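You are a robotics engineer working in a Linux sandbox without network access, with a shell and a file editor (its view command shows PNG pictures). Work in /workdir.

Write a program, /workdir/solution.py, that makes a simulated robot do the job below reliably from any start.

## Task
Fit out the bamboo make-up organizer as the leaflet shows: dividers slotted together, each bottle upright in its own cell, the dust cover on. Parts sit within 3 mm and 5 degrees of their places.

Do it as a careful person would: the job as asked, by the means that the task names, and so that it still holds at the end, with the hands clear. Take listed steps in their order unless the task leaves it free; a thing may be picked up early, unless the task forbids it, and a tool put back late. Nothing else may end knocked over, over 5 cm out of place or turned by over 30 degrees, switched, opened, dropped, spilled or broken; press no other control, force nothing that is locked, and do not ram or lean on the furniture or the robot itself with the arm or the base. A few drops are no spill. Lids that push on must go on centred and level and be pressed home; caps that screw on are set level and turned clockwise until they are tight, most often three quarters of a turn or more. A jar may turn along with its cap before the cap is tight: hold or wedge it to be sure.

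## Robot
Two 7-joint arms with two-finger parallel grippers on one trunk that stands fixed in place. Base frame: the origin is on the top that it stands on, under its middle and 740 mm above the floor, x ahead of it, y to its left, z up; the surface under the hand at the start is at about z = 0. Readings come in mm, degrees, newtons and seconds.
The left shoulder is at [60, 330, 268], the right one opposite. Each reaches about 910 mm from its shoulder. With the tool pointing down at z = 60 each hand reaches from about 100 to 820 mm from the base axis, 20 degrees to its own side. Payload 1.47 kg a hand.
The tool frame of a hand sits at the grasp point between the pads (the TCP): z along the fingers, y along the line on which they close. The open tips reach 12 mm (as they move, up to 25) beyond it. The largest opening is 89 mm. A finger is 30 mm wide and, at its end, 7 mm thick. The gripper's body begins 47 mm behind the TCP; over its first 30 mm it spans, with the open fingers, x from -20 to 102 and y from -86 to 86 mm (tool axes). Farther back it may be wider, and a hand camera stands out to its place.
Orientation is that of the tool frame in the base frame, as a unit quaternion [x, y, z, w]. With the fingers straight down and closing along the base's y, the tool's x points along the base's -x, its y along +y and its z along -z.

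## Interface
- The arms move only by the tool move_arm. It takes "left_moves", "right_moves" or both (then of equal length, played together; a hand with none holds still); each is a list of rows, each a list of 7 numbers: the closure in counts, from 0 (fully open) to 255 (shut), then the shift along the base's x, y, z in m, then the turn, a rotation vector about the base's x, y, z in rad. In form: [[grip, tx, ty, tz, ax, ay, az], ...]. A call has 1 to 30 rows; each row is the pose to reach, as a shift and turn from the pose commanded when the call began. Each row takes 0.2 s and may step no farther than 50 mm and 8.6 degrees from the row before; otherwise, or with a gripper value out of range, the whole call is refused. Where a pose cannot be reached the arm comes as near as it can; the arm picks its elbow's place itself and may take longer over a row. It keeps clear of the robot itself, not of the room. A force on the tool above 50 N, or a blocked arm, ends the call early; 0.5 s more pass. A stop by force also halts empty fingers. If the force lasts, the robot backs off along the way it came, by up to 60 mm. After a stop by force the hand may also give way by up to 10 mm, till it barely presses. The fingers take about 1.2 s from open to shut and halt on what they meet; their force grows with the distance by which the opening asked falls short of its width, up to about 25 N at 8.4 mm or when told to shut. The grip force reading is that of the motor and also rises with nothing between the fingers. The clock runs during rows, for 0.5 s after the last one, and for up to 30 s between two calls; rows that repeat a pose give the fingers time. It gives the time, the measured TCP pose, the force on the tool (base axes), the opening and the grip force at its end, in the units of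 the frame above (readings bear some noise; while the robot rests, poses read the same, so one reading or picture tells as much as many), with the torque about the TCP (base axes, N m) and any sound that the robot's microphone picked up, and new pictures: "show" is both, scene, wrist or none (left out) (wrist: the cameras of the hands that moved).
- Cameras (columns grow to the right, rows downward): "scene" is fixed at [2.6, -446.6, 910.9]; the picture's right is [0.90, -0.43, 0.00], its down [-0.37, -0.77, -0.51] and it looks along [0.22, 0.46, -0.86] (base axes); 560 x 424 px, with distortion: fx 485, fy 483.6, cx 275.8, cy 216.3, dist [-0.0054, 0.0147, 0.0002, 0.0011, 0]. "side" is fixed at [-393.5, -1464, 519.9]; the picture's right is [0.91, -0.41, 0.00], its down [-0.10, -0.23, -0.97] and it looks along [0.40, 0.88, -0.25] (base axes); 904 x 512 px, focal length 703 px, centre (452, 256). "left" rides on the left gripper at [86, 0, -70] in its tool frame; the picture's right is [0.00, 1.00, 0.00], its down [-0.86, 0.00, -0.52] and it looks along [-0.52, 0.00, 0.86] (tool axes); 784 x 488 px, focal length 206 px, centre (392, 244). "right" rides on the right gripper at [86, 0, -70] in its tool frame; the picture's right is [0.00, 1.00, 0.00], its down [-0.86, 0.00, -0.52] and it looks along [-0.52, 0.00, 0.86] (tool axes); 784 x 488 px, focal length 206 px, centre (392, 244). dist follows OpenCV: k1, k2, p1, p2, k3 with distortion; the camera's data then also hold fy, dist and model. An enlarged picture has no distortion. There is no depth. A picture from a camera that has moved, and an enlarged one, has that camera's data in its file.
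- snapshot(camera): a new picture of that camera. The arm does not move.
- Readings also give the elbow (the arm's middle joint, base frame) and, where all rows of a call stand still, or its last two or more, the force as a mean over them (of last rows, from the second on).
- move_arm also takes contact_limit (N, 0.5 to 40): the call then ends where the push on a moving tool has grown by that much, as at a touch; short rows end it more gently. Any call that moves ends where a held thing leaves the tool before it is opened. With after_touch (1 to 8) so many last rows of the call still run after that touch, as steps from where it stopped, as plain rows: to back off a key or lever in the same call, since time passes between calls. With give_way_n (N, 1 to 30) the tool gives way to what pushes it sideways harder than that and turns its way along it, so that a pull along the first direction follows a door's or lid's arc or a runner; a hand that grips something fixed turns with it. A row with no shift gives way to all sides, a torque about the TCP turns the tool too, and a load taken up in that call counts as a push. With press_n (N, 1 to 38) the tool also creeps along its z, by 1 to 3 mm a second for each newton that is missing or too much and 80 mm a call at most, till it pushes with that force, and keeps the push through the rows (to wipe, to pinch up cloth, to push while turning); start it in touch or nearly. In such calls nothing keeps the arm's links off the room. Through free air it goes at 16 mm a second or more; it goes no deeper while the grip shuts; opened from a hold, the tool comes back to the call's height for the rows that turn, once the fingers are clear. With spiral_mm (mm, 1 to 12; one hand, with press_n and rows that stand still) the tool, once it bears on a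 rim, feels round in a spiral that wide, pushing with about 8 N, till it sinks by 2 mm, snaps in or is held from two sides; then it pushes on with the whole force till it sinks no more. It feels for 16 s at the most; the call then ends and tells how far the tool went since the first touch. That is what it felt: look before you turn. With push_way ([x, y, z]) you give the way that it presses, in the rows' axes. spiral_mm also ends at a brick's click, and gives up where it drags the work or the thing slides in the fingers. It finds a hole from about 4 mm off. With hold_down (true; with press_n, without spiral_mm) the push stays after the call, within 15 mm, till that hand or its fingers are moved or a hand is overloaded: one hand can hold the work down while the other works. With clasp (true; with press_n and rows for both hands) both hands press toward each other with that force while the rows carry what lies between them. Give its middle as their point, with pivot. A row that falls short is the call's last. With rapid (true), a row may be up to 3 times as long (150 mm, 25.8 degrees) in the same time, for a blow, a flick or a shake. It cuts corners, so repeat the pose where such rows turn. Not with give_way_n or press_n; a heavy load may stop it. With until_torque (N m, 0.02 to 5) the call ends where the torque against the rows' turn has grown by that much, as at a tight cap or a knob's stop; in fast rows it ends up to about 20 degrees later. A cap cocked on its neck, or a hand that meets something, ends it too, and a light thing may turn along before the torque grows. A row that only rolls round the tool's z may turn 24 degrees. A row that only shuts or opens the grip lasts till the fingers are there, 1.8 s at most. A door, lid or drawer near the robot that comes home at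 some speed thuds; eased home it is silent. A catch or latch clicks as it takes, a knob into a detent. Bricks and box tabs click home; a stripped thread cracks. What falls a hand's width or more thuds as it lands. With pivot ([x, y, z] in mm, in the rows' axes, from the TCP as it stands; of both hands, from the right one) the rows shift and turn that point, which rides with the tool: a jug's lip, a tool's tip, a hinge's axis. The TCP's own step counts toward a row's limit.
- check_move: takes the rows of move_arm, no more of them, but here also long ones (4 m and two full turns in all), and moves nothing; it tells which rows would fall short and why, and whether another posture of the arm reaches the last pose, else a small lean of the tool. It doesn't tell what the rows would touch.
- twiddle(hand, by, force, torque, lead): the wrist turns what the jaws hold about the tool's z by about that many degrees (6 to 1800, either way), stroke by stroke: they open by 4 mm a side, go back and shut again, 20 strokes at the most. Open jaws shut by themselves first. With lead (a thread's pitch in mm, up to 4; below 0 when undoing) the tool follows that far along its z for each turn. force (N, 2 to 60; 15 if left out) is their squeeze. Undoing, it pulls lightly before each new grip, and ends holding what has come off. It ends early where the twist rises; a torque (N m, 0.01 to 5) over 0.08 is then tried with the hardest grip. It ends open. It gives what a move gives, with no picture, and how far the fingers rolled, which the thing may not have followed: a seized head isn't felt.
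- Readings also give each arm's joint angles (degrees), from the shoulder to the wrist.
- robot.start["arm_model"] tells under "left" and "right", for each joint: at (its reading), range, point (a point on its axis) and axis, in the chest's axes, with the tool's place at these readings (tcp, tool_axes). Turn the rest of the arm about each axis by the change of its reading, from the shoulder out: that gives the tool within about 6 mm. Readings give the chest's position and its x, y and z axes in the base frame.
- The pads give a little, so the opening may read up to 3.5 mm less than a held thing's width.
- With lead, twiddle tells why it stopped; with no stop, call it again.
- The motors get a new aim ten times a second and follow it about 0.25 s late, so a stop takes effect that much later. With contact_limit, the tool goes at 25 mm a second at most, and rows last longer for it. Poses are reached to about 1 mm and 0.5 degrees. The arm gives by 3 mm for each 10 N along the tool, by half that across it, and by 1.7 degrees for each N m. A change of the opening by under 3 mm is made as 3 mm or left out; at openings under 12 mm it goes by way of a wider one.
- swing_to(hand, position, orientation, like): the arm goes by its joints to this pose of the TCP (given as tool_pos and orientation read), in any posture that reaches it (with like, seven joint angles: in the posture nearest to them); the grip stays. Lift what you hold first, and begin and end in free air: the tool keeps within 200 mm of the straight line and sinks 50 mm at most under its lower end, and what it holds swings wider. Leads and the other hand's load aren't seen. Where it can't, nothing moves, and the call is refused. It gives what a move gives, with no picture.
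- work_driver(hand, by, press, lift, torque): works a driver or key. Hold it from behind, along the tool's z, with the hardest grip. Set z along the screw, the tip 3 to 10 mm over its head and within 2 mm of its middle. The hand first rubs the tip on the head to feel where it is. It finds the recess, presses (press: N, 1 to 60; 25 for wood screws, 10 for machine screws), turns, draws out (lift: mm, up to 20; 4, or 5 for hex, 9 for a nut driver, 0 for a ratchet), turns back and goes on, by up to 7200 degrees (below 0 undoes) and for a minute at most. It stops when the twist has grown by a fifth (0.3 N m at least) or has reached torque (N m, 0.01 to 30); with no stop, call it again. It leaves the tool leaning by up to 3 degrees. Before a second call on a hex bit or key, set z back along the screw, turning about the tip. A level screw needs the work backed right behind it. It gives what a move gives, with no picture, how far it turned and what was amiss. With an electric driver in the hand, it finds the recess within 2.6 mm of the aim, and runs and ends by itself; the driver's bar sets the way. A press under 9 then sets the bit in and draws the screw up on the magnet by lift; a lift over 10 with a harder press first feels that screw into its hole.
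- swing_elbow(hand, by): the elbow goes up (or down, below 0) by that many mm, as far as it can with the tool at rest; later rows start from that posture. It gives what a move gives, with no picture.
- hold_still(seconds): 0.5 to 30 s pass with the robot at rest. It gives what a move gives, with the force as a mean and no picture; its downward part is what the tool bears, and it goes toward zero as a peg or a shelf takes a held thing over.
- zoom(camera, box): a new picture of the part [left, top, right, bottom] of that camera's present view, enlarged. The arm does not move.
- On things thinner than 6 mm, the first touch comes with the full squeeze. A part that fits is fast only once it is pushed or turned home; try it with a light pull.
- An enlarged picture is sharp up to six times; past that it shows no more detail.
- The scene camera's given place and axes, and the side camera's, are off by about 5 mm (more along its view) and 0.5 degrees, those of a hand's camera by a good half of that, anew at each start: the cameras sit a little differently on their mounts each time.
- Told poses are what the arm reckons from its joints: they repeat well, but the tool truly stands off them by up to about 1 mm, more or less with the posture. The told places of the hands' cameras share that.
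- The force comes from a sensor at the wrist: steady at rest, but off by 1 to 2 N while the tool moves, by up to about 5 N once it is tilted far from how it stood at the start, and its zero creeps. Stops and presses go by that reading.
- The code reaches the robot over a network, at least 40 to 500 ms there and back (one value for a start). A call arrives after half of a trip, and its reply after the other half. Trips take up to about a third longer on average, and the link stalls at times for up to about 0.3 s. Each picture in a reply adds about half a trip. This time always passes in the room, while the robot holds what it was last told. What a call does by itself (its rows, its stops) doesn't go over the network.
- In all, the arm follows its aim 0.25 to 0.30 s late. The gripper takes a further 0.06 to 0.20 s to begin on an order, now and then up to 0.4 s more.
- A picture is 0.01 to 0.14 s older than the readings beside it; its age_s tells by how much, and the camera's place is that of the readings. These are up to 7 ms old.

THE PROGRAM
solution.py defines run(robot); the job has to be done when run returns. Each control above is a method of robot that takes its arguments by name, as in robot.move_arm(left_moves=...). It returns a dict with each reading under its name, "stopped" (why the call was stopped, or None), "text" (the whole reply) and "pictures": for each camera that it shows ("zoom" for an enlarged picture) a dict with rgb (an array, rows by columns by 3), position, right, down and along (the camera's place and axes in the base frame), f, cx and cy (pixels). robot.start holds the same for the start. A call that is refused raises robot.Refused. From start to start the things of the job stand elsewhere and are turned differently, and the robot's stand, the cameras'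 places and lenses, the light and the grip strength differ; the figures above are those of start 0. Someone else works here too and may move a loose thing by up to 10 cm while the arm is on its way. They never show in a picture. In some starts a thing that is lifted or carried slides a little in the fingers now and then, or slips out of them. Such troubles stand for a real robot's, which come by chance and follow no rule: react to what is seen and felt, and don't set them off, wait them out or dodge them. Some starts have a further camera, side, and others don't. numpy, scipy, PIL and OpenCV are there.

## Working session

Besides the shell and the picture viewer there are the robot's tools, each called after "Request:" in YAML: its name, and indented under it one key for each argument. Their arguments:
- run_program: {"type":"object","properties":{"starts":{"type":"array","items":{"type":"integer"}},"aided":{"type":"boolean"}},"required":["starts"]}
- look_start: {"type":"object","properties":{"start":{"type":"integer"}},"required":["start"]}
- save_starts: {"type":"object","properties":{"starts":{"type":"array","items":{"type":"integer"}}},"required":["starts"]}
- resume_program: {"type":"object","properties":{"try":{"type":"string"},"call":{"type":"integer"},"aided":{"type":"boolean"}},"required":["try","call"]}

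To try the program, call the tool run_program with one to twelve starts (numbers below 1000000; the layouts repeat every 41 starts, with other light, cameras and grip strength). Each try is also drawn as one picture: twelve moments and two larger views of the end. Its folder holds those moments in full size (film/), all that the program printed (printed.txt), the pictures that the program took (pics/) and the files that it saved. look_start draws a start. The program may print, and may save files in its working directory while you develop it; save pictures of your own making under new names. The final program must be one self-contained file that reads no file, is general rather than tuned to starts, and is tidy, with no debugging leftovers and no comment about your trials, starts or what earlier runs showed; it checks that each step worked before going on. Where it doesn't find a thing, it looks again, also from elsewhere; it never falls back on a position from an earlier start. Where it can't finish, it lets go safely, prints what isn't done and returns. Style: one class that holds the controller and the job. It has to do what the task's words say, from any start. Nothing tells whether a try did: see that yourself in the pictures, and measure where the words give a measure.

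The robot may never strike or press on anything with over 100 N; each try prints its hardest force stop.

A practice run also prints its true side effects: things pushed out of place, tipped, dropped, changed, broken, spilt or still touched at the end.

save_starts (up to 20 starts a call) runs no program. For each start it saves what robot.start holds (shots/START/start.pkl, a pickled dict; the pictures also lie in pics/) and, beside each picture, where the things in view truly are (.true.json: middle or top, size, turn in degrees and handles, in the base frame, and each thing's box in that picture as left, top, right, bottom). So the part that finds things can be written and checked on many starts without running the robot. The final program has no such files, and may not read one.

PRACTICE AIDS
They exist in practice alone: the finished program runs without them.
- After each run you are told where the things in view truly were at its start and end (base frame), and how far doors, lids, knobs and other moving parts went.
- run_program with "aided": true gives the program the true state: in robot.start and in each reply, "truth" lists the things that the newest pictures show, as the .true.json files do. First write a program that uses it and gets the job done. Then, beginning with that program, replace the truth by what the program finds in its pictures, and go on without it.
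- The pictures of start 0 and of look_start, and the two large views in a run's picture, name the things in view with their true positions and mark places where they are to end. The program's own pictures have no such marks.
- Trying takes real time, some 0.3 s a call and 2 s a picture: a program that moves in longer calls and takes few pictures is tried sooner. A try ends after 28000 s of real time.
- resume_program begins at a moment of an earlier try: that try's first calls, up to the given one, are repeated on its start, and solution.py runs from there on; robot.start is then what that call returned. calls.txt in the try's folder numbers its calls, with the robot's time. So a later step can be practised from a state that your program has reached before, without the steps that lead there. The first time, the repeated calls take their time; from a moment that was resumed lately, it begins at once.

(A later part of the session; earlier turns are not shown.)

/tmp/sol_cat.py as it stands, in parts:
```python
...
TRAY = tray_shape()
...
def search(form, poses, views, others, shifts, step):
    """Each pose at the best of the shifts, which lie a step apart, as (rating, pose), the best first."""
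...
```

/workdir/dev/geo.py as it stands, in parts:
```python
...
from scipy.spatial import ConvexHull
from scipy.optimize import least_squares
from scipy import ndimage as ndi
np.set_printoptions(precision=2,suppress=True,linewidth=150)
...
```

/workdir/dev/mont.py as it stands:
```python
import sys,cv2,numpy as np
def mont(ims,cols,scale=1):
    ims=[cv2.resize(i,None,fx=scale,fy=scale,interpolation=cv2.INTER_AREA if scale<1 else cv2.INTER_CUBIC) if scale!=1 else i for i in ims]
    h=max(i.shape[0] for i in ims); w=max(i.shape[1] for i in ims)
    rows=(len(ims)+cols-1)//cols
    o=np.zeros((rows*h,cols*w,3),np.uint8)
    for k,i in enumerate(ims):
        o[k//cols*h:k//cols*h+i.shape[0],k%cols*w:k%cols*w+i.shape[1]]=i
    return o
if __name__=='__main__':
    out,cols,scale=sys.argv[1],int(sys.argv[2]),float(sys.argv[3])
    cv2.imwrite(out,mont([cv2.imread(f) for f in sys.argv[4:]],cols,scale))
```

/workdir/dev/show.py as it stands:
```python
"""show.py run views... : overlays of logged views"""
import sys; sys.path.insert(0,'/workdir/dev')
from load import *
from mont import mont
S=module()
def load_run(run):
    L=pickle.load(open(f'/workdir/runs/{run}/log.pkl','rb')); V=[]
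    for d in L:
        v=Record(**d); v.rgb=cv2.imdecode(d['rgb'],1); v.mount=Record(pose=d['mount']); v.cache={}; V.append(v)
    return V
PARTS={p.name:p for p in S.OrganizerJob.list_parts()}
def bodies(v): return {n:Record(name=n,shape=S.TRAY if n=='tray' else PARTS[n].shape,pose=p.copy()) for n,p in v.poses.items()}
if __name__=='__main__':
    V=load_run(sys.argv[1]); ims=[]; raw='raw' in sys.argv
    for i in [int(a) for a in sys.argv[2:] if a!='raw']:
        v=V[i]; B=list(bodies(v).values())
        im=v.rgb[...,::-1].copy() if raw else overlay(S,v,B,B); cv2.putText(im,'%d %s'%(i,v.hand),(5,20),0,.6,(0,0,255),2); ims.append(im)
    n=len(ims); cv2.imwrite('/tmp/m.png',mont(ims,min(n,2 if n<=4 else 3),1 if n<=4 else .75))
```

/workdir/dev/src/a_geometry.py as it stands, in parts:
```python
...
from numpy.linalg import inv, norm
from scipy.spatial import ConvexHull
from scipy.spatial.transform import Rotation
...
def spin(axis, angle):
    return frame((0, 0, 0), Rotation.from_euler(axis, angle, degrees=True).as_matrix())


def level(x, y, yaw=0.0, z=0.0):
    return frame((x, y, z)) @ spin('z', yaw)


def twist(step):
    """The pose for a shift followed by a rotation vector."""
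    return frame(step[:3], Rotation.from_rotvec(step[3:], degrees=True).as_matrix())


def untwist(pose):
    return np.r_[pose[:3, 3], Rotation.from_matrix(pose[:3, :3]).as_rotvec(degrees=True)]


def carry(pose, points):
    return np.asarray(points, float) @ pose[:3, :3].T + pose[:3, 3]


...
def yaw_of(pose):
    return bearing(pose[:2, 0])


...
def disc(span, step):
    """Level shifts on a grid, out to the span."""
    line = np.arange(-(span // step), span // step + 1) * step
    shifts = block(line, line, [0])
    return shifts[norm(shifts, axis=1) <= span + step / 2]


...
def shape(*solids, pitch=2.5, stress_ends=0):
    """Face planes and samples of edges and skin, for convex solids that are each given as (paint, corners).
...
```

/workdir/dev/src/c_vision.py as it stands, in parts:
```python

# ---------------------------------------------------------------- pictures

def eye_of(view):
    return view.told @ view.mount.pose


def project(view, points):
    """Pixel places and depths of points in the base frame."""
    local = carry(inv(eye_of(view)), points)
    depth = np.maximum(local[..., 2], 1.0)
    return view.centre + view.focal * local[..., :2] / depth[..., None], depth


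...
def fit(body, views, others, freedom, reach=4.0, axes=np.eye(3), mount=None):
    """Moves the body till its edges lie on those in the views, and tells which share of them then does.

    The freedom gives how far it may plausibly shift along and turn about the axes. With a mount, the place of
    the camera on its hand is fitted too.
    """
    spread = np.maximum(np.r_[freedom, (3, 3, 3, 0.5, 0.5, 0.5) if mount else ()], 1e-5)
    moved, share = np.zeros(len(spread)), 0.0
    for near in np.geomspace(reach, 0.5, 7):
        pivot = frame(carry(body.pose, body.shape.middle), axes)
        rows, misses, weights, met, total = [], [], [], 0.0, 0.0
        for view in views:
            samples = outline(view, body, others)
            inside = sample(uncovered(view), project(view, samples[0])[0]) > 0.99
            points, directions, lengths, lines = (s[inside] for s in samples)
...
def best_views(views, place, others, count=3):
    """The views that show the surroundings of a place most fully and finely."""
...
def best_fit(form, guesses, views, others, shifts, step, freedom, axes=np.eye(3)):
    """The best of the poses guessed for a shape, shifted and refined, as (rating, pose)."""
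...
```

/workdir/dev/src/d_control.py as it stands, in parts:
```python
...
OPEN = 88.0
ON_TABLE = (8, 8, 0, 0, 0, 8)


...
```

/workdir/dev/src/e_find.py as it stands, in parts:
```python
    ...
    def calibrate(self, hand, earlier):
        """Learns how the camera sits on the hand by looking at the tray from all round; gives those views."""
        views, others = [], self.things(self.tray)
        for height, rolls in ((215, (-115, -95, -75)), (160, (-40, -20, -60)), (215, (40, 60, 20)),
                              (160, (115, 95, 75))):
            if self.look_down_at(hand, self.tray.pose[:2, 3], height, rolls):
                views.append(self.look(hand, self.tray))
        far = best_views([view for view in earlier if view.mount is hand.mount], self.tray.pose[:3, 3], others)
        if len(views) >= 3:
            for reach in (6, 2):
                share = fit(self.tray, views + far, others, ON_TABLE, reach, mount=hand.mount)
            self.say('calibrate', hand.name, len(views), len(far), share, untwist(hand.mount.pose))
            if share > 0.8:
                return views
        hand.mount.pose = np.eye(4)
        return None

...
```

Request:
run_program:
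  starts: [42,44,51,55,56,57]
  aided: true

```text
start 42: the program ran to its end; ended at 142 s after 113 calls; force stops 0; side effects: none; picture: runs/016_start42/film.png
truly, at the start (base frame, mm): bamboo organizer middle [223.0, 43.0, 19.0], turned -93.0 degrees; long brown divider middle [207.0, 240.0, 23.0], turned -95.0 degrees; short cream divider middle [286.0, 232.0, 23.0], turned -95.0 degrees; long brown divider middle [247.0, 236.0, 23.0], turned -95.0 degrees; short cream divider middle [326.0, 229.0, 23.0], turned -95.0 degrees; brown foundation bottle middle [380.0, -375.0, 37.0], turned -112.0 degrees; beige foundation bottle middle [186.0, -188.0, 37.0], turned 136.0 degrees; cream foundation bottle middle [512.0, -252.0, 37.0], turned 28.0 degrees; purple nail lacquer bottle middle [291.0, -297.0, 35.0], turned -98.0 degrees; red nail lacquer bottle middle [484.0, -40.0, 35.0], turned 89.0 degrees; pink nail lacquer bottle middle [325.0, -180.0, 35.0], turned 92.0 degrees; green serum bottle middle [341.0, -108.0, 39.0], turned 73.0 degrees; orange serum bottle middle [399.0, -8.0, 39.0], turned -95.0 degrees; blue serum bottle middle [396.0, -213.0, 39.0], turned 77.0 degrees; clear dust cover middle [573.0, 305.0, 55.0], turned 77.0 degrees; organizer leaflet middle [691.0, -103.0, 133.0], turned -87.0 degrees
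truly, at the end (base frame, mm): bamboo organizer middle [223.0, 43.0, 19.0], turned -93.0 degrees; long brown divider middle [207.0, 240.0, 23.0], turned -95.0 degrees; short cream divider middle [286.0, 232.0, 23.0], turned -95.0 degrees; long brown divider middle [247.0, 236.0, 23.0], turned -95.0 degrees; short cream divider middle [326.0, 229.0, 23.0], turned -95.0 degrees; brown foundation bottle middle [380.0, -375.0, 37.0], turned -112.0 degrees; beige foundation bottle middle [186.0, -188.0, 37.0], turned 136.0 degrees; cream foundation bottle middle [512.0, -252.0, 37.0], turned 28.0 degrees; purple nail lacquer bottle middle [291.0, -297.0, 35.0], turned -98.0 degrees; red nail lacquer bottle middle [484.0, -40.0, 35.0], turned 89.0 degrees; pink nail lacquer bottle middle [325.0, -180.0, 35.0], turned 92.0 degrees; green serum bottle middle [341.0, -108.0, 39.0], turned 73.0 degrees; orange serum bottle middle [399.0, -8.0, 39.0], turned -95.0 degrees; blue serum bottle middle [396.0, -213.0, 39.0], turned 77.0 degrees; clear dust cover middle [573.0, 305.0, 55.0], turned 77.0 degrees
Stopped: the left camera could not be calibrated. Not done: long divider 1, long divider 2, short divider 1, short divider 2, cream foundation, beige foundation, brown foundation, pink lacquer, red lacquer, purple lacquer, blue serum, orange serum, green serum, dust cover

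END done 0 events 0 worst 485.2 mm 88 deg; bad: 14 cpu 9

start 44: the program ran to its end; ended at 874 s after 616 calls; force stops 0; side effects: og cover is still touched; picture: runs/016_start44/film.png
truly, at the start (base frame, mm): bamboo organizer middle [358.0, 27.0, 19.0], turned 13.0 degrees; long brown divider middle [307.0, 298.0, 23.0], turned -116.0 degrees; short cream divider middle [379.0, 263.0, 23.0], turned -116.0 degrees; long brown divider middle [343.0, 281.0, 23.0], turned -116.0 degrees; short cream divider middle [415.0, 246.0, 23.0], turned -116.0 degrees; brown foundation bottle middle [173.0, -30.0, 37.0], turned -118.0 degrees; beige foundation bottle middle [259.0, -178.0, 37.0], turned 97.0 degrees; cream foundation bottle middle [498.0, -64.0, 37.0], turned 11.0 degrees; purple nail lacquer bottle middle [187.0, -95.0, 35.0], turned 67.0 degrees; red nail lacquer bottle middle [440.0, -148.0, 35.0], turned -147.0 degrees; pink nail lacquer bottle middle [533.0, -267.0, 35.0], turned -16.0 degrees; green serum bottle middle [127.0, -202.0, 39.0], turned 165.0 degrees; orange serum bottle middle [296.0, -378.0, 39.0], turned -157.0 degrees; blue serum bottle middle [337.0, -167.0, 39.0], turned -139.0 degrees; clear dust cover middle [625.0, 304.0, 55.0], turned -5.0 degrees; divider holder middle [361.0, 272.0, 9.0], turned -116.0 degrees
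truly, at the end (base frame, mm): bamboo organizer middle [358.0, 27.0, 19.0], turned 13.0 degrees; long brown divider middle [372.0, 30.0, 23.0], turned 103.0 degrees; short cream divider middle [351.0, 52.0, 23.0], turned 13.0 degrees; long brown divider middle [328.0, 20.0, 23.0], turned 103.0 degrees; short cream divider middle [364.0, 0.0, 23.0], turned 13.0 degrees; brown foundation bottle middle [298.0, 67.0, 45.0], turned -168.0 degrees; beige foundation bottle middle [309.0, 15.0, 45.0], turned -167.0 degrees; cream foundation bottle middle [321.0, -36.0, 45.0], turned 13.0 degrees; purple nail lacquer bottle middle [338.0, 77.0, 43.0], turned 14.0 degrees; red nail lacquer bottle middle [350.0, 24.0, 43.0], turned -168.0 degrees; pink nail lacquer bottle middle [362.0, -27.0, 43.0], turned 13.0 degrees; green serum bottle middle [385.0, 87.0, 47.0], turned 90.0 degrees; orange serum bottle middle [397.0, 36.0, 47.0], turned -100.0 degrees; blue serum bottle middle [409.0, -16.0, 47.0], turned -127.0 degrees; clear dust cover middle [358.0, 26.0, 154.0], turned 13.0 degrees; divider holder middle [361.0, 272.0, 9.0], turned -116.0 degrees
Stopped: still held. Not done: dust cover
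[ 864|c607|v68] NOT PLACED None
[ 868|c611|v69] NOT PLACED None
[ 872|c615|v70] NOT PLACED None
END done 13 events 3 worst 91.0 mm 1 deg; bad: ['dust cover'] cpu 60

start 51: the program ran to its end; ended at 383 s after 428 calls; force stops 0; side effects: og short1 is still touched; picture: runs/016_start51/film.png
truly, at the start (base frame, mm): bamboo organizer middle [478.0, 26.0, 19.0], turned 12.0 degrees; long brown divider middle [147.0, 154.0, 23.0], turned -88.0 degrees; short cream divider middle [227.0, 156.0, 23.0], turned -88.0 degrees; long brown divider middle [187.0, 155.0, 23.0], turned -88.0 degrees; short cream divider middle [267.0, 157.0, 23.0], turned -88.0 degrees; brown foundation bottle middle [177.0, -3.0, 37.0], turned -6.0 degrees; beige foundation bottle middle [280.0, -129.0, 37.0], turned 108.0 degrees; cream foundation bottle middle [238.0, -60.0, 37.0], turned 173.0 degrees; purple nail lacquer bottle middle [392.0, -141.0, 35.0], turned 144.0 degrees; red nail lacquer bottle middle [277.0, -269.0, 35.0], turned -139.0 degrees; pink nail lacquer bottle middle [331.0, 26.0, 35.0], turned -30.0 degrees; green serum bottle middle [383.0, -234.0, 39.0], turned 175.0 degrees; orange serum bottle middle [176.0, -67.0, 39.0], turned 114.0 degrees; blue serum bottle middle [524.0, -257.0, 39.0], turned 104.0 degrees; clear dust cover middle [496.0, 318.0, 55.0], turned 0.0 degrees; divider holder middle [207.0, 156.0, 9.0], turned -88.0 degrees
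truly, at the end (base frame, mm): bamboo organizer middle [487.0, 30.0, 19.0], turned 16.0 degrees; long brown divider middle [501.0, 33.0, 23.0], turned -74.0 degrees; short cream divider middle [227.0, 156.0, 23.0], turned -88.0 degrees; long brown divider middle [457.0, 21.0, 23.0], turned -75.0 degrees; short cream divider middle [493.0, 6.0, 119.0], turned 13.0 degrees; brown foundation bottle middle [177.0, -3.0, 37.0], turned -6.0 degrees; beige foundation bottle middle [280.0, -129.0, 37.0], turned 108.0 degrees; cream foundation bottle middle [238.0, -60.0, 37.0], turned 173.0 degrees; purple nail lacquer bottle middle [392.0, -141.0, 35.0], turned 144.0 degrees; red nail lacquer bottle middle [277.0, -269.0, 35.0], turned -139.0 degrees; pink nail lacquer bottle middle [331.0, 26.0, 35.0], turned -30.0 degrees; green serum bottle middle [383.0, -234.0, 39.0], turned 175.0 degrees; orange serum bottle middle [176.0, -67.0, 39.0], turned 114.0 degrees; blue serum bottle middle [524.0, -257.0, 39.0], turned 104.0 degrees; clear dust cover middle [496.0, 318.0, 55.0], turned 0.0 degrees; organizer leaflet middle [694.0, -70.0, 133.0], turned -88.0 degrees
Stopped: still held. Not done: short divider 1, short divider 2, cream foundation, beige foundation, brown foundation, pink lacquer, red lacquer, purple lacquer, blue serum, orange serum, green serum, dust cover
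[ 327|c382|v27] LOADOFF [5.62 0.66 3.93] yaw 0.13 tilt 0 gap 4.80
[ 332|c385|v28] LOADOFF [ 5.79  0.47 -6.21] yaw 0.44 tilt 5 gap 4.80
[ 334|c387|v28] SHORT left stopped in row 3 (left hand): the force on 
[ 334|c387|v28] NOT PLACED stopped in row 3 (left hand): the force on 
[ 338|c391|v29] LOADOFF [ 6.11  0.57 -6.42] yaw 0.37 tilt 11 gap 4.80
[ 342|c394|v30] LOADOFF [ 5.4   0.29 -6.18] yaw 1.07 tilt 11 gap 4.80
END done 2 events 11 worst 366.9 mm 88 deg; bad: 12 cpu 37

start 55: the program ran to its end; ended at 194 s after 101 calls; force stops 0; side effects: none; picture: runs/016_start55/film.png
truly, at the start (base frame, mm): bamboo organizer middle [216.0, 23.0, 19.0], turned -89.0 degrees; long brown divider middle [210.0, 235.0, 23.0], turned -70.0 degrees; short cream divider middle [285.0, 263.0, 23.0], turned -70.0 degrees; long brown divider middle [247.0, 249.0, 23.0], turned -70.0 degrees; short cream divider middle [322.0, 277.0, 23.0], turned -70.0 degrees; brown foundation bottle middle [170.0, -258.0, 37.0], turned 120.0 degrees; beige foundation bottle middle [409.0, -183.0, 37.0], turned -157.0 degrees; cream foundation bottle middle [518.0, -140.0, 37.0], turned 72.0 degrees; purple nail lacquer bottle middle [287.0, -211.0, 35.0], turned -36.0 degrees; red nail lacquer bottle middle [409.0, 144.0, 35.0], turned -61.0 degrees; pink nail lacquer bottle middle [514.0, -47.0, 35.0], turned -81.0 degrees; green serum bottle middle [424.0, 24.0, 39.0], turned -11.0 degrees; orange serum bottle middle [208.0, -147.0, 39.0], turned -4.0 degrees; blue serum bottle middle [324.0, -300.0, 39.0], turned -9.0 degrees; clear dust cover middle [540.0, 319.0, 55.0], turned -100.0 degrees; divider holder middle [266.0, 256.0, 9.0], turned -70.0 degrees
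truly, at the end (base frame, mm): bamboo organizer middle [216.0, 23.0, 19.0], turned -89.0 degrees; long brown divider middle [210.0, 235.0, 23.0], turned -70.0 degrees; short cream divider middle [285.0, 263.0, 23.0], turned -70.0 degrees; long brown divider middle [247.0, 249.0, 23.0], turned -70.0 degrees; short cream divider middle [322.0, 277.0, 23.0], turned -70.0 degrees; brown foundation bottle middle [170.0, -258.0, 37.0], turned 120.0 degrees; beige foundation bottle middle [409.0, -183.0, 37.0], turned -157.0 degrees; cream foundation bottle middle [518.0, -140.0, 37.0], turned 72.0 degrees; purple nail lacquer bottle middle [287.0, -211.0, 35.0], turned -36.0 degrees; red nail lacquer bottle middle [409.0, 144.0, 35.0], turned -61.0 degrees; pink nail lacquer bottle middle [514.0, -47.0, 35.0], turned -81.0 degrees; green serum bottle middle [424.0, 24.0, 39.0], turned -11.0 degrees; orange serum bottle middle [208.0, -147.0, 39.0], turned -4.0 degrees; blue serum bottle middle [324.0, -300.0, 39.0], turned -9.0 degrees; clear dust cover middle [540.0, 319.0, 55.0], turned -100.0 degrees
Stopped: the left camera could not be calibrated. Not done: long divider 1, long divider 2, short divider 1, short divider 2, cream foundation, beige foundation, brown foundation, pink lacquer, red lacquer, purple lacquer, blue serum, orange serum, green serum, dust cover

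END done 0 events 0 worst 438.9 mm 71 deg; bad: 14 cpu 9

start 56: the program ran to its end; ended at 397 s after 315 calls; force stops 0; side effects: og short1 is still touched; picture: runs/016_start56/film.png
truly, at the start (base frame, mm): bamboo organizer middle [356.0, -147.0, 19.0], turned -172.0 degrees; long brown divider middle [141.0, 125.0, 23.0], turned -62.0 degrees; short cream divider middle [212.0, 162.0, 23.0], turned -62.0 degrees; long brown divider middle [176.0, 144.0, 23.0], turned -62.0 degrees; short cream divider middle [247.0, 181.0, 23.0], turned -62.0 degrees; brown foundation bottle middle [478.0, -415.0, 37.0], turned -72.0 degrees; beige foundation bottle middle [239.0, -326.0, 37.0], turned 6.0 degrees; cream foundation bottle middle [245.0, 31.0, 37.0], turned -153.0 degrees; purple nail lacquer bottle middle [397.0, -367.0, 35.0], turned 70.0 degrees; red nail lacquer bottle middle [177.0, -26.0, 35.0], turned -76.0 degrees; pink nail lacquer bottle middle [196.0, -204.0, 35.0], turned 14.0 degrees; green serum bottle middle [503.0, -274.0, 39.0], turned 24.0 degrees; orange serum bottle middle [149.0, -138.0, 39.0], turned 122.0 degrees; blue serum bottle middle [508.0, -81.0, 39.0], turned 32.0 degrees; clear dust cover middle [494.0, 212.0, 55.0], turned 88.0 degrees; organizer leaflet middle [664.0, -209.0, 133.0], turned -91.0 degrees
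truly, at the end (base frame, mm): bamboo organizer middle [354.0, -147.0, 19.0], turned -171.0 degrees; long brown divider middle [340.0, -150.0, 23.0], turned -81.0 degrees; short cream divider middle [212.0, 162.0, 23.0], turned -63.0 degrees; long brown divider middle [385.0, -143.0, 23.0], turned -81.0 degrees; short cream divider middle [351.0, -121.0, 111.0], turned -171.0 degrees; brown foundation bottle middle [478.0, -415.0, 37.0], turned -72.0 degrees; beige foundation bottle middle [239.0, -326.0, 37.0], turned 6.0 degrees; cream foundation bottle middle [245.0, 31.0, 37.0], turned -153.0 degrees; purple nail lacquer bottle middle [397.0, -367.0, 35.0], turned 70.0 degrees; red nail lacquer bottle middle [177.0, -26.0, 35.0], turned -76.0 degrees; pink nail lacquer bottle middle [196.0, -204.0, 35.0], turned 14.0 degrees; green serum bottle middle [503.0, -274.0, 39.0], turned 24.0 degrees; orange serum bottle middle [149.0, -138.0, 39.0], turned 122.0 degrees; blue serum bottle middle [508.0, -81.0, 39.0], turned 32.0 degrees; clear dust cover middle [494.0, 212.0, 55.0], turned 88.0 degrees; organizer leaflet middle [664.0, -209.0, 133.0], turned -91.0 degrees
Stopped: still held. Not done: short divider 1, short divider 2, cream foundation, beige foundation, brown foundation, pink lacquer, red lacquer, purple lacquer, blue serum, orange serum, green serum, dust cover
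[ 307|c233|v27] SHORT right stopped in row 3 (right hand): the force o
[ 307|c233|v27] NOT PLACED stopped in row 3 (right hand): the force on
[ 350|c273|v29] NOT PLACED None
[ 359|c280|v31] LOADOFF [-0.79  0.69  3.83] yaw -0.04 tilt 1 gap 4.80
[ 395|c314|v31] NOT PLACED None
END done 2 events 5 worst 385.4 mm 85 deg; bad: 12 cpu 49

start 57: the program ran to its end; ended at 315 s after 215 calls; force stops 0; side effects: og short1 is still touched; picture: runs/016_start57/film.png
truly, at the start (base frame, mm): bamboo organizer middle [249.0, 37.0, 19.0], turned -92.0 degrees; long brown divider middle [221.0, 210.0, 23.0], turned -59.0 degrees; short cream divider middle [290.0, 250.0, 23.0], turned -59.0 degrees; long brown divider middle [255.0, 230.0, 23.0], turned -59.0 degrees; short cream divider middle [324.0, 271.0, 23.0], turned -59.0 degrees; brown foundation bottle middle [137.0, -157.0, 37.0], turned -38.0 degrees; beige foundation bottle middle [365.0, -90.0, 37.0], turned 44.0 degrees; cream foundation bottle middle [274.0, -142.0, 37.0], turned 13.0 degrees; purple nail lacquer bottle middle [413.0, -334.0, 35.0], turned 130.0 degrees; red nail lacquer bottle middle [507.0, -214.0, 35.0], turned 159.0 degrees; pink nail lacquer bottle middle [434.0, -103.0, 35.0], turned -20.0 degrees; green serum bottle middle [439.0, 73.0, 39.0], turned -80.0 degrees; orange serum bottle middle [257.0, -312.0, 39.0], turned 14.0 degrees; blue serum bottle middle [491.0, -281.0, 39.0], turned -157.0 degrees; clear dust cover middle [517.0, 267.0, 55.0], turned -73.0 degrees; divider holder middle [273.0, 240.0, 9.0], turned -59.0 degrees
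truly, at the end (base frame, mm): bamboo organizer middle [249.0, 37.0, 19.0], turned -92.0 degrees; long brown divider middle [249.0, 22.0, 23.0], turned -2.0 degrees; short cream divider middle [289.0, 250.0, 23.0], turned -60.0 degrees; long brown divider middle [251.0, 67.0, 23.0], turned -2.0 degrees; short cream divider middle [222.0, 31.0, 113.0], turned -92.0 degrees; brown foundation bottle middle [137.0, -157.0, 37.0], turned -38.0 degrees; beige foundation bottle middle [365.0, -90.0, 37.0], turned 44.0 degrees; cream foundation bottle middle [274.0, -142.0, 37.0], turned 13.0 degrees; purple nail lacquer bottle middle [413.0, -334.0, 35.0], turned 130.0 degrees; red nail lacquer bottle middle [507.0, -214.0, 35.0], turned 159.0 degrees; pink nail lacquer bottle middle [434.0, -103.0, 35.0], turned -20.0 degrees; green serum bottle middle [439.0, 73.0, 39.0], turned -80.0 degrees; orange serum bottle middle [257.0, -312.0, 39.0], turned 14.0 degrees; blue serum bottle middle [491.0, -281.0, 39.0], turned -157.0 degrees; clear dust cover middle [517.0, 267.0, 55.0], turned -73.0 degrees; divider holder middle [272.0, 240.0, 9.0], turned -60.0 degrees
Stopped: still held. Not done: short divider 1, short divider 2, cream foundation, beige foundation, brown foundation, pink lacquer, red lacquer, purple lacquer, blue serum, orange serum, green serum, dust cover
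[ 286|c194|v28] LOADOFF [ 5.25 -0.55  2.44] yaw 0.30 tilt 0 gap 4.80
[ 289|c196|v28] SHORT left stopped in row 2 (left hand): the force on 
[ 289|c196|v28] NOT PLACED stopped in row 2 (left hand): the force on 
[ 293|c200|v29] LOADOFF [ 6.02 -0.04  1.38] yaw -0.00 tilt 6 gap 4.80
[ 298|c203|v30] LOADOFF [6.21 0.14 2.21] yaw 0.02 tilt 5 gap 4.80
[ 301|c205|v30] SHORT left stopped in row 2 (left hand): the force on 
END done 2 events 11 worst 407.0 mm 75 deg; bad: 12 cpu 29
```

```bash
cd /workdir; for s in 42 55; do echo "== $s"; tail -n 12 runs/016_start$s/log.txt | cut -c1-170; done; echo == 44; tail -n 12 runs/016_start44/log.txt | cut -c1-170; for s in 51 56 57; do echo "== $s"; sed -n '/plan short divider 1/,$p' runs/016_start$s/log.txt | grep -v check: | head -24 | cut -c1-260; done
```

```text
== 42
[  94|c73|v14]   check: left (row 18: the arm would meet the robot's body; short by 6.0 mm and 54.0 degrees; another posture of t
[  94|c74|v14]   check: left (row 19: the arm would meet the robot's body; short by 1.0 mm and 11.0 degrees; another posture of t
[  94|c77|v14]   check: left (row 20: the arm would meet the robot's body; short by 1.0 mm and 19.0 degrees; another posture of t
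[  94|c78|v14]   check: left (row 19: the arm would meet the robot's body; short by 7.0 mm and 59.0 degrees; another posture of t
[  94|c79|v14]   check: left (row 21: the arm would meet the robot's body; short by 4.0 mm and 63.0 degrees; another posture of t
[  94|c82|v14]   check: left (row 23: the arm would meet the robot's body; short by 6.0 mm and 81.0 degrees; another posture of t
[  94|c83|v14]   check: left (row 25: the arm would meet the robot's body; short by 8.0 mm and 84.0 degrees; another posture of t
[  94|c84|v14]   check: left (row 23: the arm would meet the robot's body; short by 5.0 mm and 81.0 degrees; another posture of t
[ 110|c94|v17] calibrate left 3 3 0.75 [ 2.05 -4.08  0.85 -0.95 -0.08 -0.6 ]
[ 117|c98|v18] spot wood [0.73 0.25]
[ 134|c110|v22] calibrate left 4 0 0.59 [ 0.59  8.01  1.02  1.64  0.07 -0.75]
[ 142|c113|v22] end worst 485.2 mm 88 deg; bad: 14
== 55
[ 124|c65|v13]   check: left (row 20: the arm would meet the robot's body; short by 3.0 mm and 21.0 degrees; another posture of t
[ 124|c66|v13]   check: left (row 19: the arm would meet the robot's body; short by 7.0 mm and 60.0 degrees; another posture of t
[ 124|c67|v13]   check: left (row 21: the arm would meet the robot's body; short by 4.0 mm and 62.0 degrees; another posture of t
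[ 124|c68|v13]   check: left (row 22: the arm would meet the robot's body; short by 9.0 mm and 58.0 degrees; another posture of t
[ 124|c69|v13]   check: left (row 21: the arm would meet the robot's body; short by 4.0 mm and 62.0 degrees; another posture of t
[ 124|c70|v13]   check: left (row 22: the arm would meet the robot's body; short by 7.0 mm and 82.0 degrees; another posture of t
[ 124|c71|v13]   check: left (row 24: the arm would meet the robot's body; short by 8.0 mm and 83.0 degrees; another posture of t
[ 124|c72|v13]   check: left (row 27: joint 1, 2 at its end (1 is at the shoulder); short by 24.0 mm and 0.0 degrees; another pos
[ 151|c82|v16] calibrate left 3 3 0.64 [ 2.04 -0.2   0.48 -0.1  -0.12 -0.1 ]
[ 159|c86|v17] spot wood [0.84 0.19]
[ 183|c98|v21] calibrate left 4 0 0.62 [ 0.71  1.88  1.12  0.33 -0.98  2.63]
[ 194|c101|v21] end worst 438.9 mm 71 deg; bad: 14
== 44
[ 832|c588|v66] tray 0.80 [ 0.26 -0.12  0.04]
[ 832|c588|v66] seated 0.63 [1.17 0.25 0.47 0.2  0.17 0.02]
[ 840|c593|v66] plan dust cover left spot -0.00 tilt 0.00 rolls -32.55 28.62 room 93.00 19.87
[ 848|c597|v67] recheck dust cover 0.53 [2.48 1.28 0.07]
[ 858|c603|v67] grip 23.60 [ 33.  30. -36. 103.  21.  54. -46.]
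[ 864|c607|v68] tray 0.47 [-0.09  0.31  0.16]
[ 864|c607|v68] NOT PLACED None
[ 868|c611|v69] tray 0.50 [-0.09  0.42  0.18]
[ 868|c611|v69] NOT PLACED None
[ 872|c615|v70] tray 0.42 [-0.47  5.84  0.17]
[ 872|c615|v70] NOT PLACED None
[ 874|c616|v70] end worst 91.0 mm 1 deg; bad: ['dust cover']
== 51
[ 309|c372|v25] plan short divider 1 left spot -8.00 tilt 0.00 rolls -50.21 50.58 room 13.00 4.91
[ 313|c375|v26] recheck short divider 1 0.69 [-0.88 -0.49  0.  ]
[ 321|c378|v26] grip 4.80 [108. -71. -82. 163. -77.  74.   1.]
[ 327|c382|v27] tray 0.71 [-0.05  0.3  -0.  ]
[ 327|c382|v27]   slid? 0.08 [-7.09 -0.28 -2.7  -0.01  5.38  0.31]
[ 327|c382|v27] load 0.73 [-7.09 -0.28 -2.7  -0.01  5.38  0.31]
[ 327|c382|v27] LOADOFF [5.62 0.66 3.93] yaw 0.13 tilt 0 gap 4.80
[ 332|c385|v28] tray 0.70 [ 0.15 -0.06 -0.01]
[ 332|c385|v28]   slid? 0.08 [-2.83 -0.04 10.26 -0.05  6.04 -0.22]
[ 332|c385|v28] load 0.80 [-2.83 -0.04 10.26 -0.05  6.04 -0.22]
[ 332|c385|v28] LOADOFF [ 5.79  0.47 -6.21] yaw 0.44 tilt 5 gap 4.80
[ 334|c387|v28] SHORT left stopped in row 3 (left hand): the force on the tool changed by as much as was asked; the commanded pose now lies on the row's line, as far along as the tool got [-1.33  0.14 -4.28  0.17  0.12  0.44] 4.80 [-0.1 -0.5  0.2]
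[ 334|c387|v28] NOT PLACED stopped in row 3 (left hand): the force on the tool changed by as much as was asked; the commanded pose now lies on the row's line, as far along as the tool got
[ 338|c391|v29] tray 0.72 [-0.26 -0.2   0.03]
[ 338|c391|v29]   slid? 0.01 [ 2.64  0.31 -4.82  0.38 -6.01  0.29]
[ 338|c391|v29] load 0.76 [-0.2   0.24 -0.02  0.36  0.01  0.33]
[ 338|c391|v29] LOADOFF [ 6.11  0.57 -6.42] yaw 0.37 tilt 11 gap 4.80
[ 342|c394|v30] tray 0.72 [ 0.09 -0.01 -0.01]
[ 342|c394|v30]   slid? 0.03 [-0.29 -0.49  0.55  0.01  0.14  0.15]
[ 342|c394|v30] load 0.73 [ 0.98 -0.5  -0.01  0.01 -0.01  0.19]
[ 342|c394|v30] LOADOFF [ 5.4   0.29 -6.18] yaw 1.07 tilt 11 gap 4.80
[ 345|c396|v30] SHORT left stopped in row 3 (left hand): the force on the tool changed by as much as was asked; the commanded pose now lies on the row's line, as far along as the tool got [-0.9   0.24 -3.11 -0.02  0.07 -0.11] 4.80 [-0.6 -0.3  0.2]
[ 345|c396|v30] NOT PLACED stopped in row 3 (left hand): the force on the tool changed by as much as was asked; the commanded pose now lies on the row's line, as far along as the tool got
[ 349|c400|v31] tray 0.73 [-0.22 -0.1  -0.  ]
== 56
[ 276|c214|v24] plan short divider 1 right spot -8.00 tilt 0.00 rolls 47.09 -26.78 room 13.00 4.51
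[ 281|c217|v25] recheck short divider 1 0.75 [-0.15 -0.31 -0.1 ]
[ 293|c224|v25] grip 4.80 [ 93.  32. -24. 109.  19.  43. -59.]
[ 299|c228|v26] tray 0.70 [ 0.53 -0.16  0.01]
[ 299|c228|v26]   slid? -0.01 [-0.92 -0.07  1.47  0.12  0.49 -0.11]
[ 299|c228|v26] load 0.76 [-0.35 -0.13 -0.04  0.15  0.08 -0.06]
[ 299|c228|v26]   true load [-0.12  0.34 -0.13] yaw 0.45 tilt 0 gap 4.80
[ 304|c231|v27] tray 0.65 [-0.51  0.22 -0.01]
[ 304|c231|v27]   slid? 0.08 [ 1.96  0.18 -3.67  0.06 -1.09  0.28]
[ 304|c231|v27] load 0.84 [ 1.96  0.18 -3.67  0.06 -1.09  0.28]
[ 304|c231|v27]   true load [-0.92  0.18  3.07] yaw -0.04 tilt 1 gap 4.80
[ 307|c233|v27] SHORT right stopped in row 3 (right hand): the force on the tool changed by as much as was asked; the commanded pose now lies on the row's line, as far along as the tool got [-0.72  0.08 -0.96  0.26 -0.09 -0.17] 4.80 [ 0.1 -0.1  0.1]
[ 307|c233|v27] NOT PLACED stopped in row 3 (right hand): the force on the tool changed by as much as was asked; the commanded pose now lies on the row's line, as far along as the tool got
[ 310|c237|v28] tray 0.69 [ 0.24 -0.01 -0.05]
[ 310|c237|v28]   slid? -0.03 [-1.88 -0.26  4.76  0.15  0.93 -0.11]
[ 310|c237|v28] load 0.76 [-0.16 -0.43  0.02 -0.19 -0.11 -0.1 ]
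[ 310|c237|v28]   true load [-0.96  0.19  2.81] yaw 0.40 tilt 1 gap 4.80
[ 315|c240|v29] tray 0.66 [ 0.05 -0.02  0.  ]
[ 315|c240|v29]   slid? -0.00 [-0.4  -0.01 -0.07  0.19 -0.16 -0.02]
[ 315|c240|v29] load 0.82 [-0.42 -0.01 -0.01  0.2  -0.08 -0.02]
[ 315|c240|v29]   true load [-0.66  0.58  3.33] yaw -0.05 tilt 1 gap 4.80
[ 350|c273|v29] ease False left 3.6 13.1:2.4,0.3,0.2 3.5:0.4,0.6,2.3 3.3:0.2,-0.9,4.2 3.3:0.0,-0.9,4.2 3.4:0.3,0.5,3.2 3.4:0.5,0.5,3.0 3.4:0.3,0.6,3.2
[ 350|c273|v29] NOT PLACED None
[ 354|c277|v30] tray 0.70 [ 0.37  0.2  -0.03]
== 57
[ 263|c181|v25] plan short divider 1 left spot -8.00 tilt 0.00 rolls -48.00 -31.85 room 13.00 4.71
[ 267|c184|v26] recheck short divider 1 0.74 [-0.58 -0.71 -0.16]
[ 275|c187|v26] grip 4.80 [ 81. -73. -83. 163. -78.  75.   4.]
[ 281|c191|v27] tray 0.78 [-0.45 -0.24 -0.12]
[ 281|c191|v27]   slid? 0.06 [-7.69  0.19 -1.33 -0.17  4.47  0.2 ]
[ 281|c191|v27] load 0.76 [-1.05  0.32 -0.01  0.01  0.08  0.13]
[ 281|c191|v27]   true load [ 0.5  -0.85 -0.68] yaw 0.39 tilt 0 gap 4.80
[ 286|c194|v28] tray 0.75 [0.16 0.14 0.1 ]
[ 286|c194|v28]   slid? 0.08 [-6.87 -0.12 -1.93 -0.19  6.17  0.2 ]
[ 286|c194|v28] load 0.87 [-6.87 -0.12 -1.93 -0.19  6.17  0.2 ]
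[ 286|c194|v28] LOADOFF [ 5.25 -0.55  2.44] yaw 0.30 tilt 0 gap 4.80
[ 289|c196|v28] SHORT left stopped in row 2 (left hand): the force on the tool changed by as much as was asked; the commanded pose now lies on the row's line, as far along as the tool got [-0.53  0.07 -5.76 -0.12  0.25  0.03] 4.80 [0.4 0.5 0.4]
[ 289|c196|v28] NOT PLACED stopped in row 2 (left hand): the force on the tool changed by as much as was asked; the commanded pose now lies on the row's line, as far along as the tool got
[ 293|c200|v29] tray 0.77 [-0.08  0.01 -0.01]
[ 293|c200|v29]   slid? 0.00 [-1.19 -0.1   1.14 -0.16  0.43 -0.07]
[ 293|c200|v29] load 0.84 [-0.87 -0.09  0.01 -0.16 -0.04 -0.09]
[ 293|c200|v29] LOADOFF [ 6.02 -0.04  1.38] yaw -0.00 tilt 6 gap 4.80
[ 298|c203|v30] tray 0.77 [ 0.07 -0.19  0.  ]
[ 298|c203|v30]   slid? 0.01 [ 0.13  0.11 -0.45 -0.16  0.29  0.01]
[ 298|c203|v30] load 0.84 [ 0.12  0.12 -0.01 -0.15 -0.09  0.02]
[ 298|c203|v30] LOADOFF [6.21 0.14 2.21] yaw 0.02 tilt 5 gap 4.80
[ 301|c205|v30] SHORT left stopped in row 2 (left hand): the force on the tool changed by as much as was asked; the commanded pose now lies on the row's line, as far along as the tool got [-0.61  0.17 -4.62 -0.11 -0.04 -0.08] 4.80 [0.3 0.4 0.4]
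[ 301|c205|v30] NOT PLACED stopped in row 2 (left hand): the force on the tool changed by as much as was asked; the commanded pose now lies on the row's line, as far along as the tool got
[ 305|c209|v31] tray 0.76 [ 0.13  0.02 -0.04]
```

```bash
cd /workdir && grep -n "calibrate\|spot wood" runs/016_start{42,55}/log.txt | cut -c1-120; python3 dev/show.py 016_start55 14 15 16 18 19 20
```

```text
runs/016_start42/log.txt:6:[  39|c35|v5] spot wood [0.65 0.15]
runs/016_start42/log.txt:7:[  58|c47|v9] calibrate right 4 1 0.63 [ 0.95  9.26  1.33  2.08 -0.   -0.79]
runs/016_start42/log.txt:8:[  64|c51|v10] spot wood [0.82 0.25]
runs/016_start42/log.txt:9:[  81|c63|v14] calibrate right 4 0 0.99 [ 0.05  2.6   1.36  0.41  0.14 -0.52]
runs/016_start42/log.txt:19:[ 110|c94|v17] calibrate left 3 3 0.75 [ 2.05 -4.08  0.85 -0.95 -0.08 -0.6 ]
runs/016_start42/log.txt:20:[ 117|c98|v18] spot wood [0.73 0.25]
runs/016_start42/log.txt:21:[ 134|c110|v22] calibrate left 4 0 0.59 [ 0.59  8.01  1.02  1.64  0.07 -0.75]
runs/016_start55/log.txt:1:[  77|c35|v9] spot wood [0.68 0.09]
runs/016_start55/log.txt:3:[ 107|c51|v13] calibrate right 4 3 0.97 [ 0.32  4.67 -2.79  0.29  0.03  0.05]
runs/016_start55/log.txt:15:[ 151|c82|v16] calibrate left 3 3 0.64 [ 2.04 -0.2   0.48 -0.1  -0.12 -0.1 ]
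runs/016_start55/log.txt:16:[ 159|c86|v17] spot wood [0.84 0.19]
runs/016_start55/log.txt:17:[ 183|c98|v21] calibrate left 4 0 0.62 [ 0.71  1.88  1.12  0.33 -0.98  2.63]
```

View /tmp/m.png

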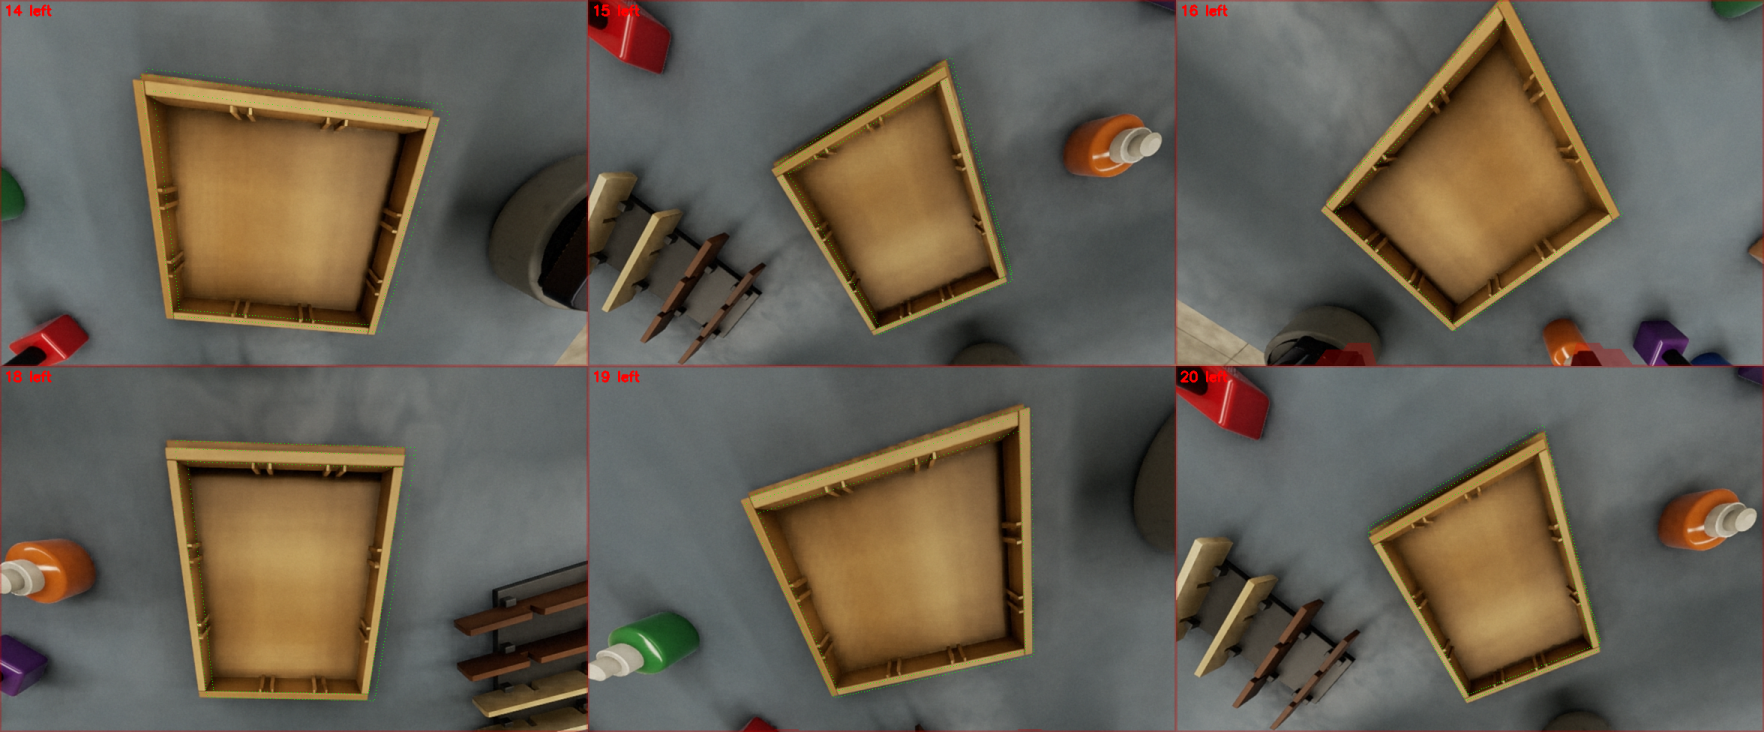

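```bash
cd /workdir && python3 - <<'E'
p='/workdir/dev/src/c_vision.py'; s=open(p).read()
s+='''

def fit_mount(body, views, others, mount):
    """Fits a camera's mount along with the pose of a thing on the table; tells which share of its edges is met.

    Each view is first matched alone, since the mount may be off by as much as lies between parallel edges.
    """
    start, corners, seen = body.pose, body.shape.corners, []
    for view in views:
        guesses = [start @ spin('z', yaw) for yaw in (-1.5, 0, 1.5)]
        _, pose = best_fit(body.shape, guesses, [view], others, disc(18, 1.5), 1.5, ON_TABLE)
        seen.append(project(view, carry(pose, corners)))

    def misses(unknown):
        mount.pose, body.pose = twist(unknown[:6]), start @ level(*unknown[6:])
        gaps = [(project(view, carry(body.pose, corners))[0] - pixels) * depth[:, None] / view.focal
                for view, (pixels, depth) in zip(views, seen)]
        return np.r_[np.ravel(gaps), unknown[:6] / MOUNT_PLAY]

    misses(least_squares(misses, np.zeros(9), loss='soft_l1').x)
    return fit(body, views, others, ON_TABLE, 2.5, mount=mount)
'''
s=s.replace("(3, 3, 3, 0.5, 0.5, 0.5) if mount","MOUNT_PLAY if mount")
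s=s.replace('''# ---------------------------------------------------------------- pictures
''','''# ---------------------------------------------------------------- pictures

# How far a thing on the table, or a camera on its hand, may plausibly shift and turn in a fit.
ON_TABLE = (8, 8, 0, 0, 0, 8)
MOUNT_PLAY = (3, 3, 3, 0.5, 0.5, 0.5)

''')
open(p,'w').write(s)
p='/workdir/dev/src/d_control.py'; s=open(p).read()
s=s.replace("ON_TABLE = (8, 8, 0, 0, 0, 8)\n","")
open(p,'w').write(s)
p='/workdir/dev/src/a_geometry.py'; s=open(p).read()
s=s.replace("from scipy.spatial import ConvexHull","from scipy.optimize import least_squares\nfrom scipy.spatial import ConvexHull")
open(p,'w').write(s)
p='/workdir/dev/src/e_find.py'; s=open(p).read()
s=s.replace('''            for reach in (6, 2):
                share = fit(self.tray, views + far, others, ON_TABLE, reach, mount=hand.mount)
''','''            share = fit_mount(self.tray, views + far, others, hand.mount)
''').replace("if share > 0.8:","if share > 0.85:")
open(p,'w').write(s)
E
cat > dev/c10.py <<'E'
import sys,time,re,glob; sys.path.insert(0,'/workdir/dev')
from show import *
globals().update(S.__dict__)
for run in sys.argv[1:]:
    V=load_run(run); L=open(f'/workdir/runs/{run}/log.txt').read()
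    for m in re.finditer(r'v(\d+)\] calibrate (\w+) (\d) (\d) (.*)',L):
        last,h,n,nf=int(m[1]),m[2],int(m[3]),int(m[4]); mount=Record(pose=np.eye(4))
        views=V[last-n+1:last+1]; t=Record(shape=TRAY,pose=views[0].poses['tray'].copy())
        far=[v for v in V[:10] if v.hand==h and 'tray' not in v.poses]
        for v in views+far: v.mount=mount; v.cache={}
        far=best_views(far,t.pose[:3,3],[]) if nf else []
        t0=time.time(); sh=fit_mount(t,views+far,[],mount)
        print(run,h,n,len(far),'%.2f'%sh,untwist(mount.pose),t.pose[:2,3],'%.2f'%yaw_of(t.pose),'was',m[5][:5],'%.1fs'%(time.time()-t0))
E
python3 dev/c10.py 016_start{42,55,44,51,56,57}
```

```text
016_start42 right 4 1 0.98 [ 0.01  1.34  0.96  0.1  -0.01 -0.11] [223.65  43.51] 86.49 was 0.63  1.2s
016_start42 right 4 0 1.00 [ 0.06  2.6   1.36  0.4   0.08 -0.37] [223.56  43.5 ] 86.77 was 0.99  0.9s
016_start42 left 3 3 0.97 [ 1.23  3.06  4.24  0.1  -0.02  0.19] [222.82  44.32] 86.48 was 0.75  1.3s
016_start42 left 4 0 0.97 [ 0.97  3.2   4.25  0.17  0.34 -0.56] [222.92  44.2 ] 87.32 was 0.59  0.8s
016_start55 right 4 3 0.98 [ 0.33  4.66 -2.78  0.29  0.03  0.05] [213.82  21.8 ] 91.52 was 0.97  1.6s
016_start55 left 3 3 0.98 [ 1.6  -0.86 -0.45  0.2   0.35  0.01] [215.76  22.6 ] 91.46 was 0.64  1.3s
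016_start55 left 4 0 0.98 [ 1.74 -1.11 -0.4   0.18  0.41 -0.24] [215.75  22.62] 91.71 was 0.62  0.9s
016_start44 right 4 2 0.97 [-1.06 -0.67 -3.44 -0.4   0.08 -0.13] [358.08  27.01] 13.32 was 0.97  1.3s
016_start44 left 3 3 0.98 [-0.89 -2.62  0.13  0.09  0.06  0.15] [357.69  26.95] 13.39 was 0.98  1.3s
016_start51 right 4 3 0.97 [-2.01 -1.06 -6.11 -0.17  0.02  0.12] [478.79  25.47] 12.29 was 0.97  1.6s
016_start51 left 3 0 0.67 [ 0.26 -0.51 -2.47  0.13 -0.88 -0.09] [479.31  26.53] 12.23 was 0.97  0.5s
016_start56 right 3 3 0.97 [-1.62 -2.13 -4.24 -0.26 -0.11  0.32] [ 355.02 -147.01] 8.43 was 0.98  1.5s
016_start56 left 3 3 0.99 [-2.64 -0.44  2.71 -0.1   0.17  0.04] [ 355.55 -146.95] 8.49 was 0.99  1.3s
016_start57 right 4 2 0.94 [-0.51  4.57 -2.54  0.08 -0.2   0.04] [249.18  36.4 ] 87.87 was 0.59  1.2s
016_start57 right 4 0 0.94 [-0.46  4.44 -2.43  0.07 -0.05 -0.25] [249.14  36.36] 88.21 was 0.94  0.8s
016_start57 left 3 3 0.97 [ 1.49 -0.4   5.1   0.35  0.09 -0.06] [248.74  36.18] 87.83 was 0.97  1.2s
```

```bash
cd /workdir && grep -n "calibrate" runs/016_start51/log.txt; cat > dev/c11.py <<'E'
import sys,time,re,glob; sys.path.insert(0,'/workdir/dev')
from show import *
globals().update(S.__dict__)
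V=load_run('016_start51')
for i in range(0,15):
    v=V[i]; print(i,v.hand,'tray' in v.poses,v.tool[:3,3],round(v.focal),end=' ')
    if 'tray' in v.poses:
        st=v.poses['tray']; v.mount=Record(pose=np.eye(4))
        r=search(TRAY,[st@spin('z',y) for y in(-1.5,0,1.5)],[v],[],disc(18,1.5),1.5)
        print([('%.2f'%a,untwist(inv(st)@p)[[0,1,5]]) for a,p in r],end='')
    print()
E
python3 dev/c11.py
```

```text
3:[  82|c51|v13] calibrate right 4 3 0.97 [-2.   -1.05 -6.13 -0.17  0.02  0.12]
141:[ 142|c257|v17] calibrate left 3 0 0.97 [-1.52  0.89 -5.18 -0.16 -0.46  0.45]
0 left False [382.9  82.1 295.5] 206 
1 right False [ 398.7 -235.5  297. ] 206 
2 left False [330.  329.8 320.3] 344 
3 left False [270.8 300.2 319.5] 344 
4 left False [240.2   0.4 320. ] 344 
5 left False [199.5 130.1 319.3] 344 
6 right False [ 329.9 -330.   320. ] 344 
7 right False [ 269.7 -300.   320. ] 344 
8 right False [240.3  -0.7 319.8] 344 
9 right False [ 200.3 -129.6  320.3] 344 
10 right True [449.3  42.5 214.3] 365 [('0.58', array([-2.29,  3.57, -0.  ])), ('0.54', array([-0.83,  3.25,  1.5 ])), ('0.53', array([-0.83,  3.25, -1.5 ]))]
11 right True [431.7  22.9 160.1] 361 [('0.62', array([-2.29,  3.57, -0.  ])), ('0.59', array([-1.15,  1.78, -1.5 ])), ('0.57', array([0.64, 2.93, 1.5 ]))]
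12 right True [472.  -12.2 215.5] 372 [('0.58', array([ 1.78,  1.15, -0.  ])), ('0.55', array([ 1.78,  1.15, -1.5 ])), ('0.54', array([1.78, 1.15, 1.5 ]))]
13 right True [519.8   4.  159.8] 341 [('0.56', array([ 6.18,  0.19, -0.  ])), ('0.50', array([ 5.67,  4.91, -1.5 ])), ('0.49', array([6.18, 0.19, 1.5 ]))]
14 right True [459.7   8.9 259.7] 344 [('0.67', array([-2.1 , -2.61, -0.  ])), ('0.62', array([-2.1 , -2.61,  1.5 ])), ('0.60', array([-0.64, -2.93, -1.5 ]))]
```

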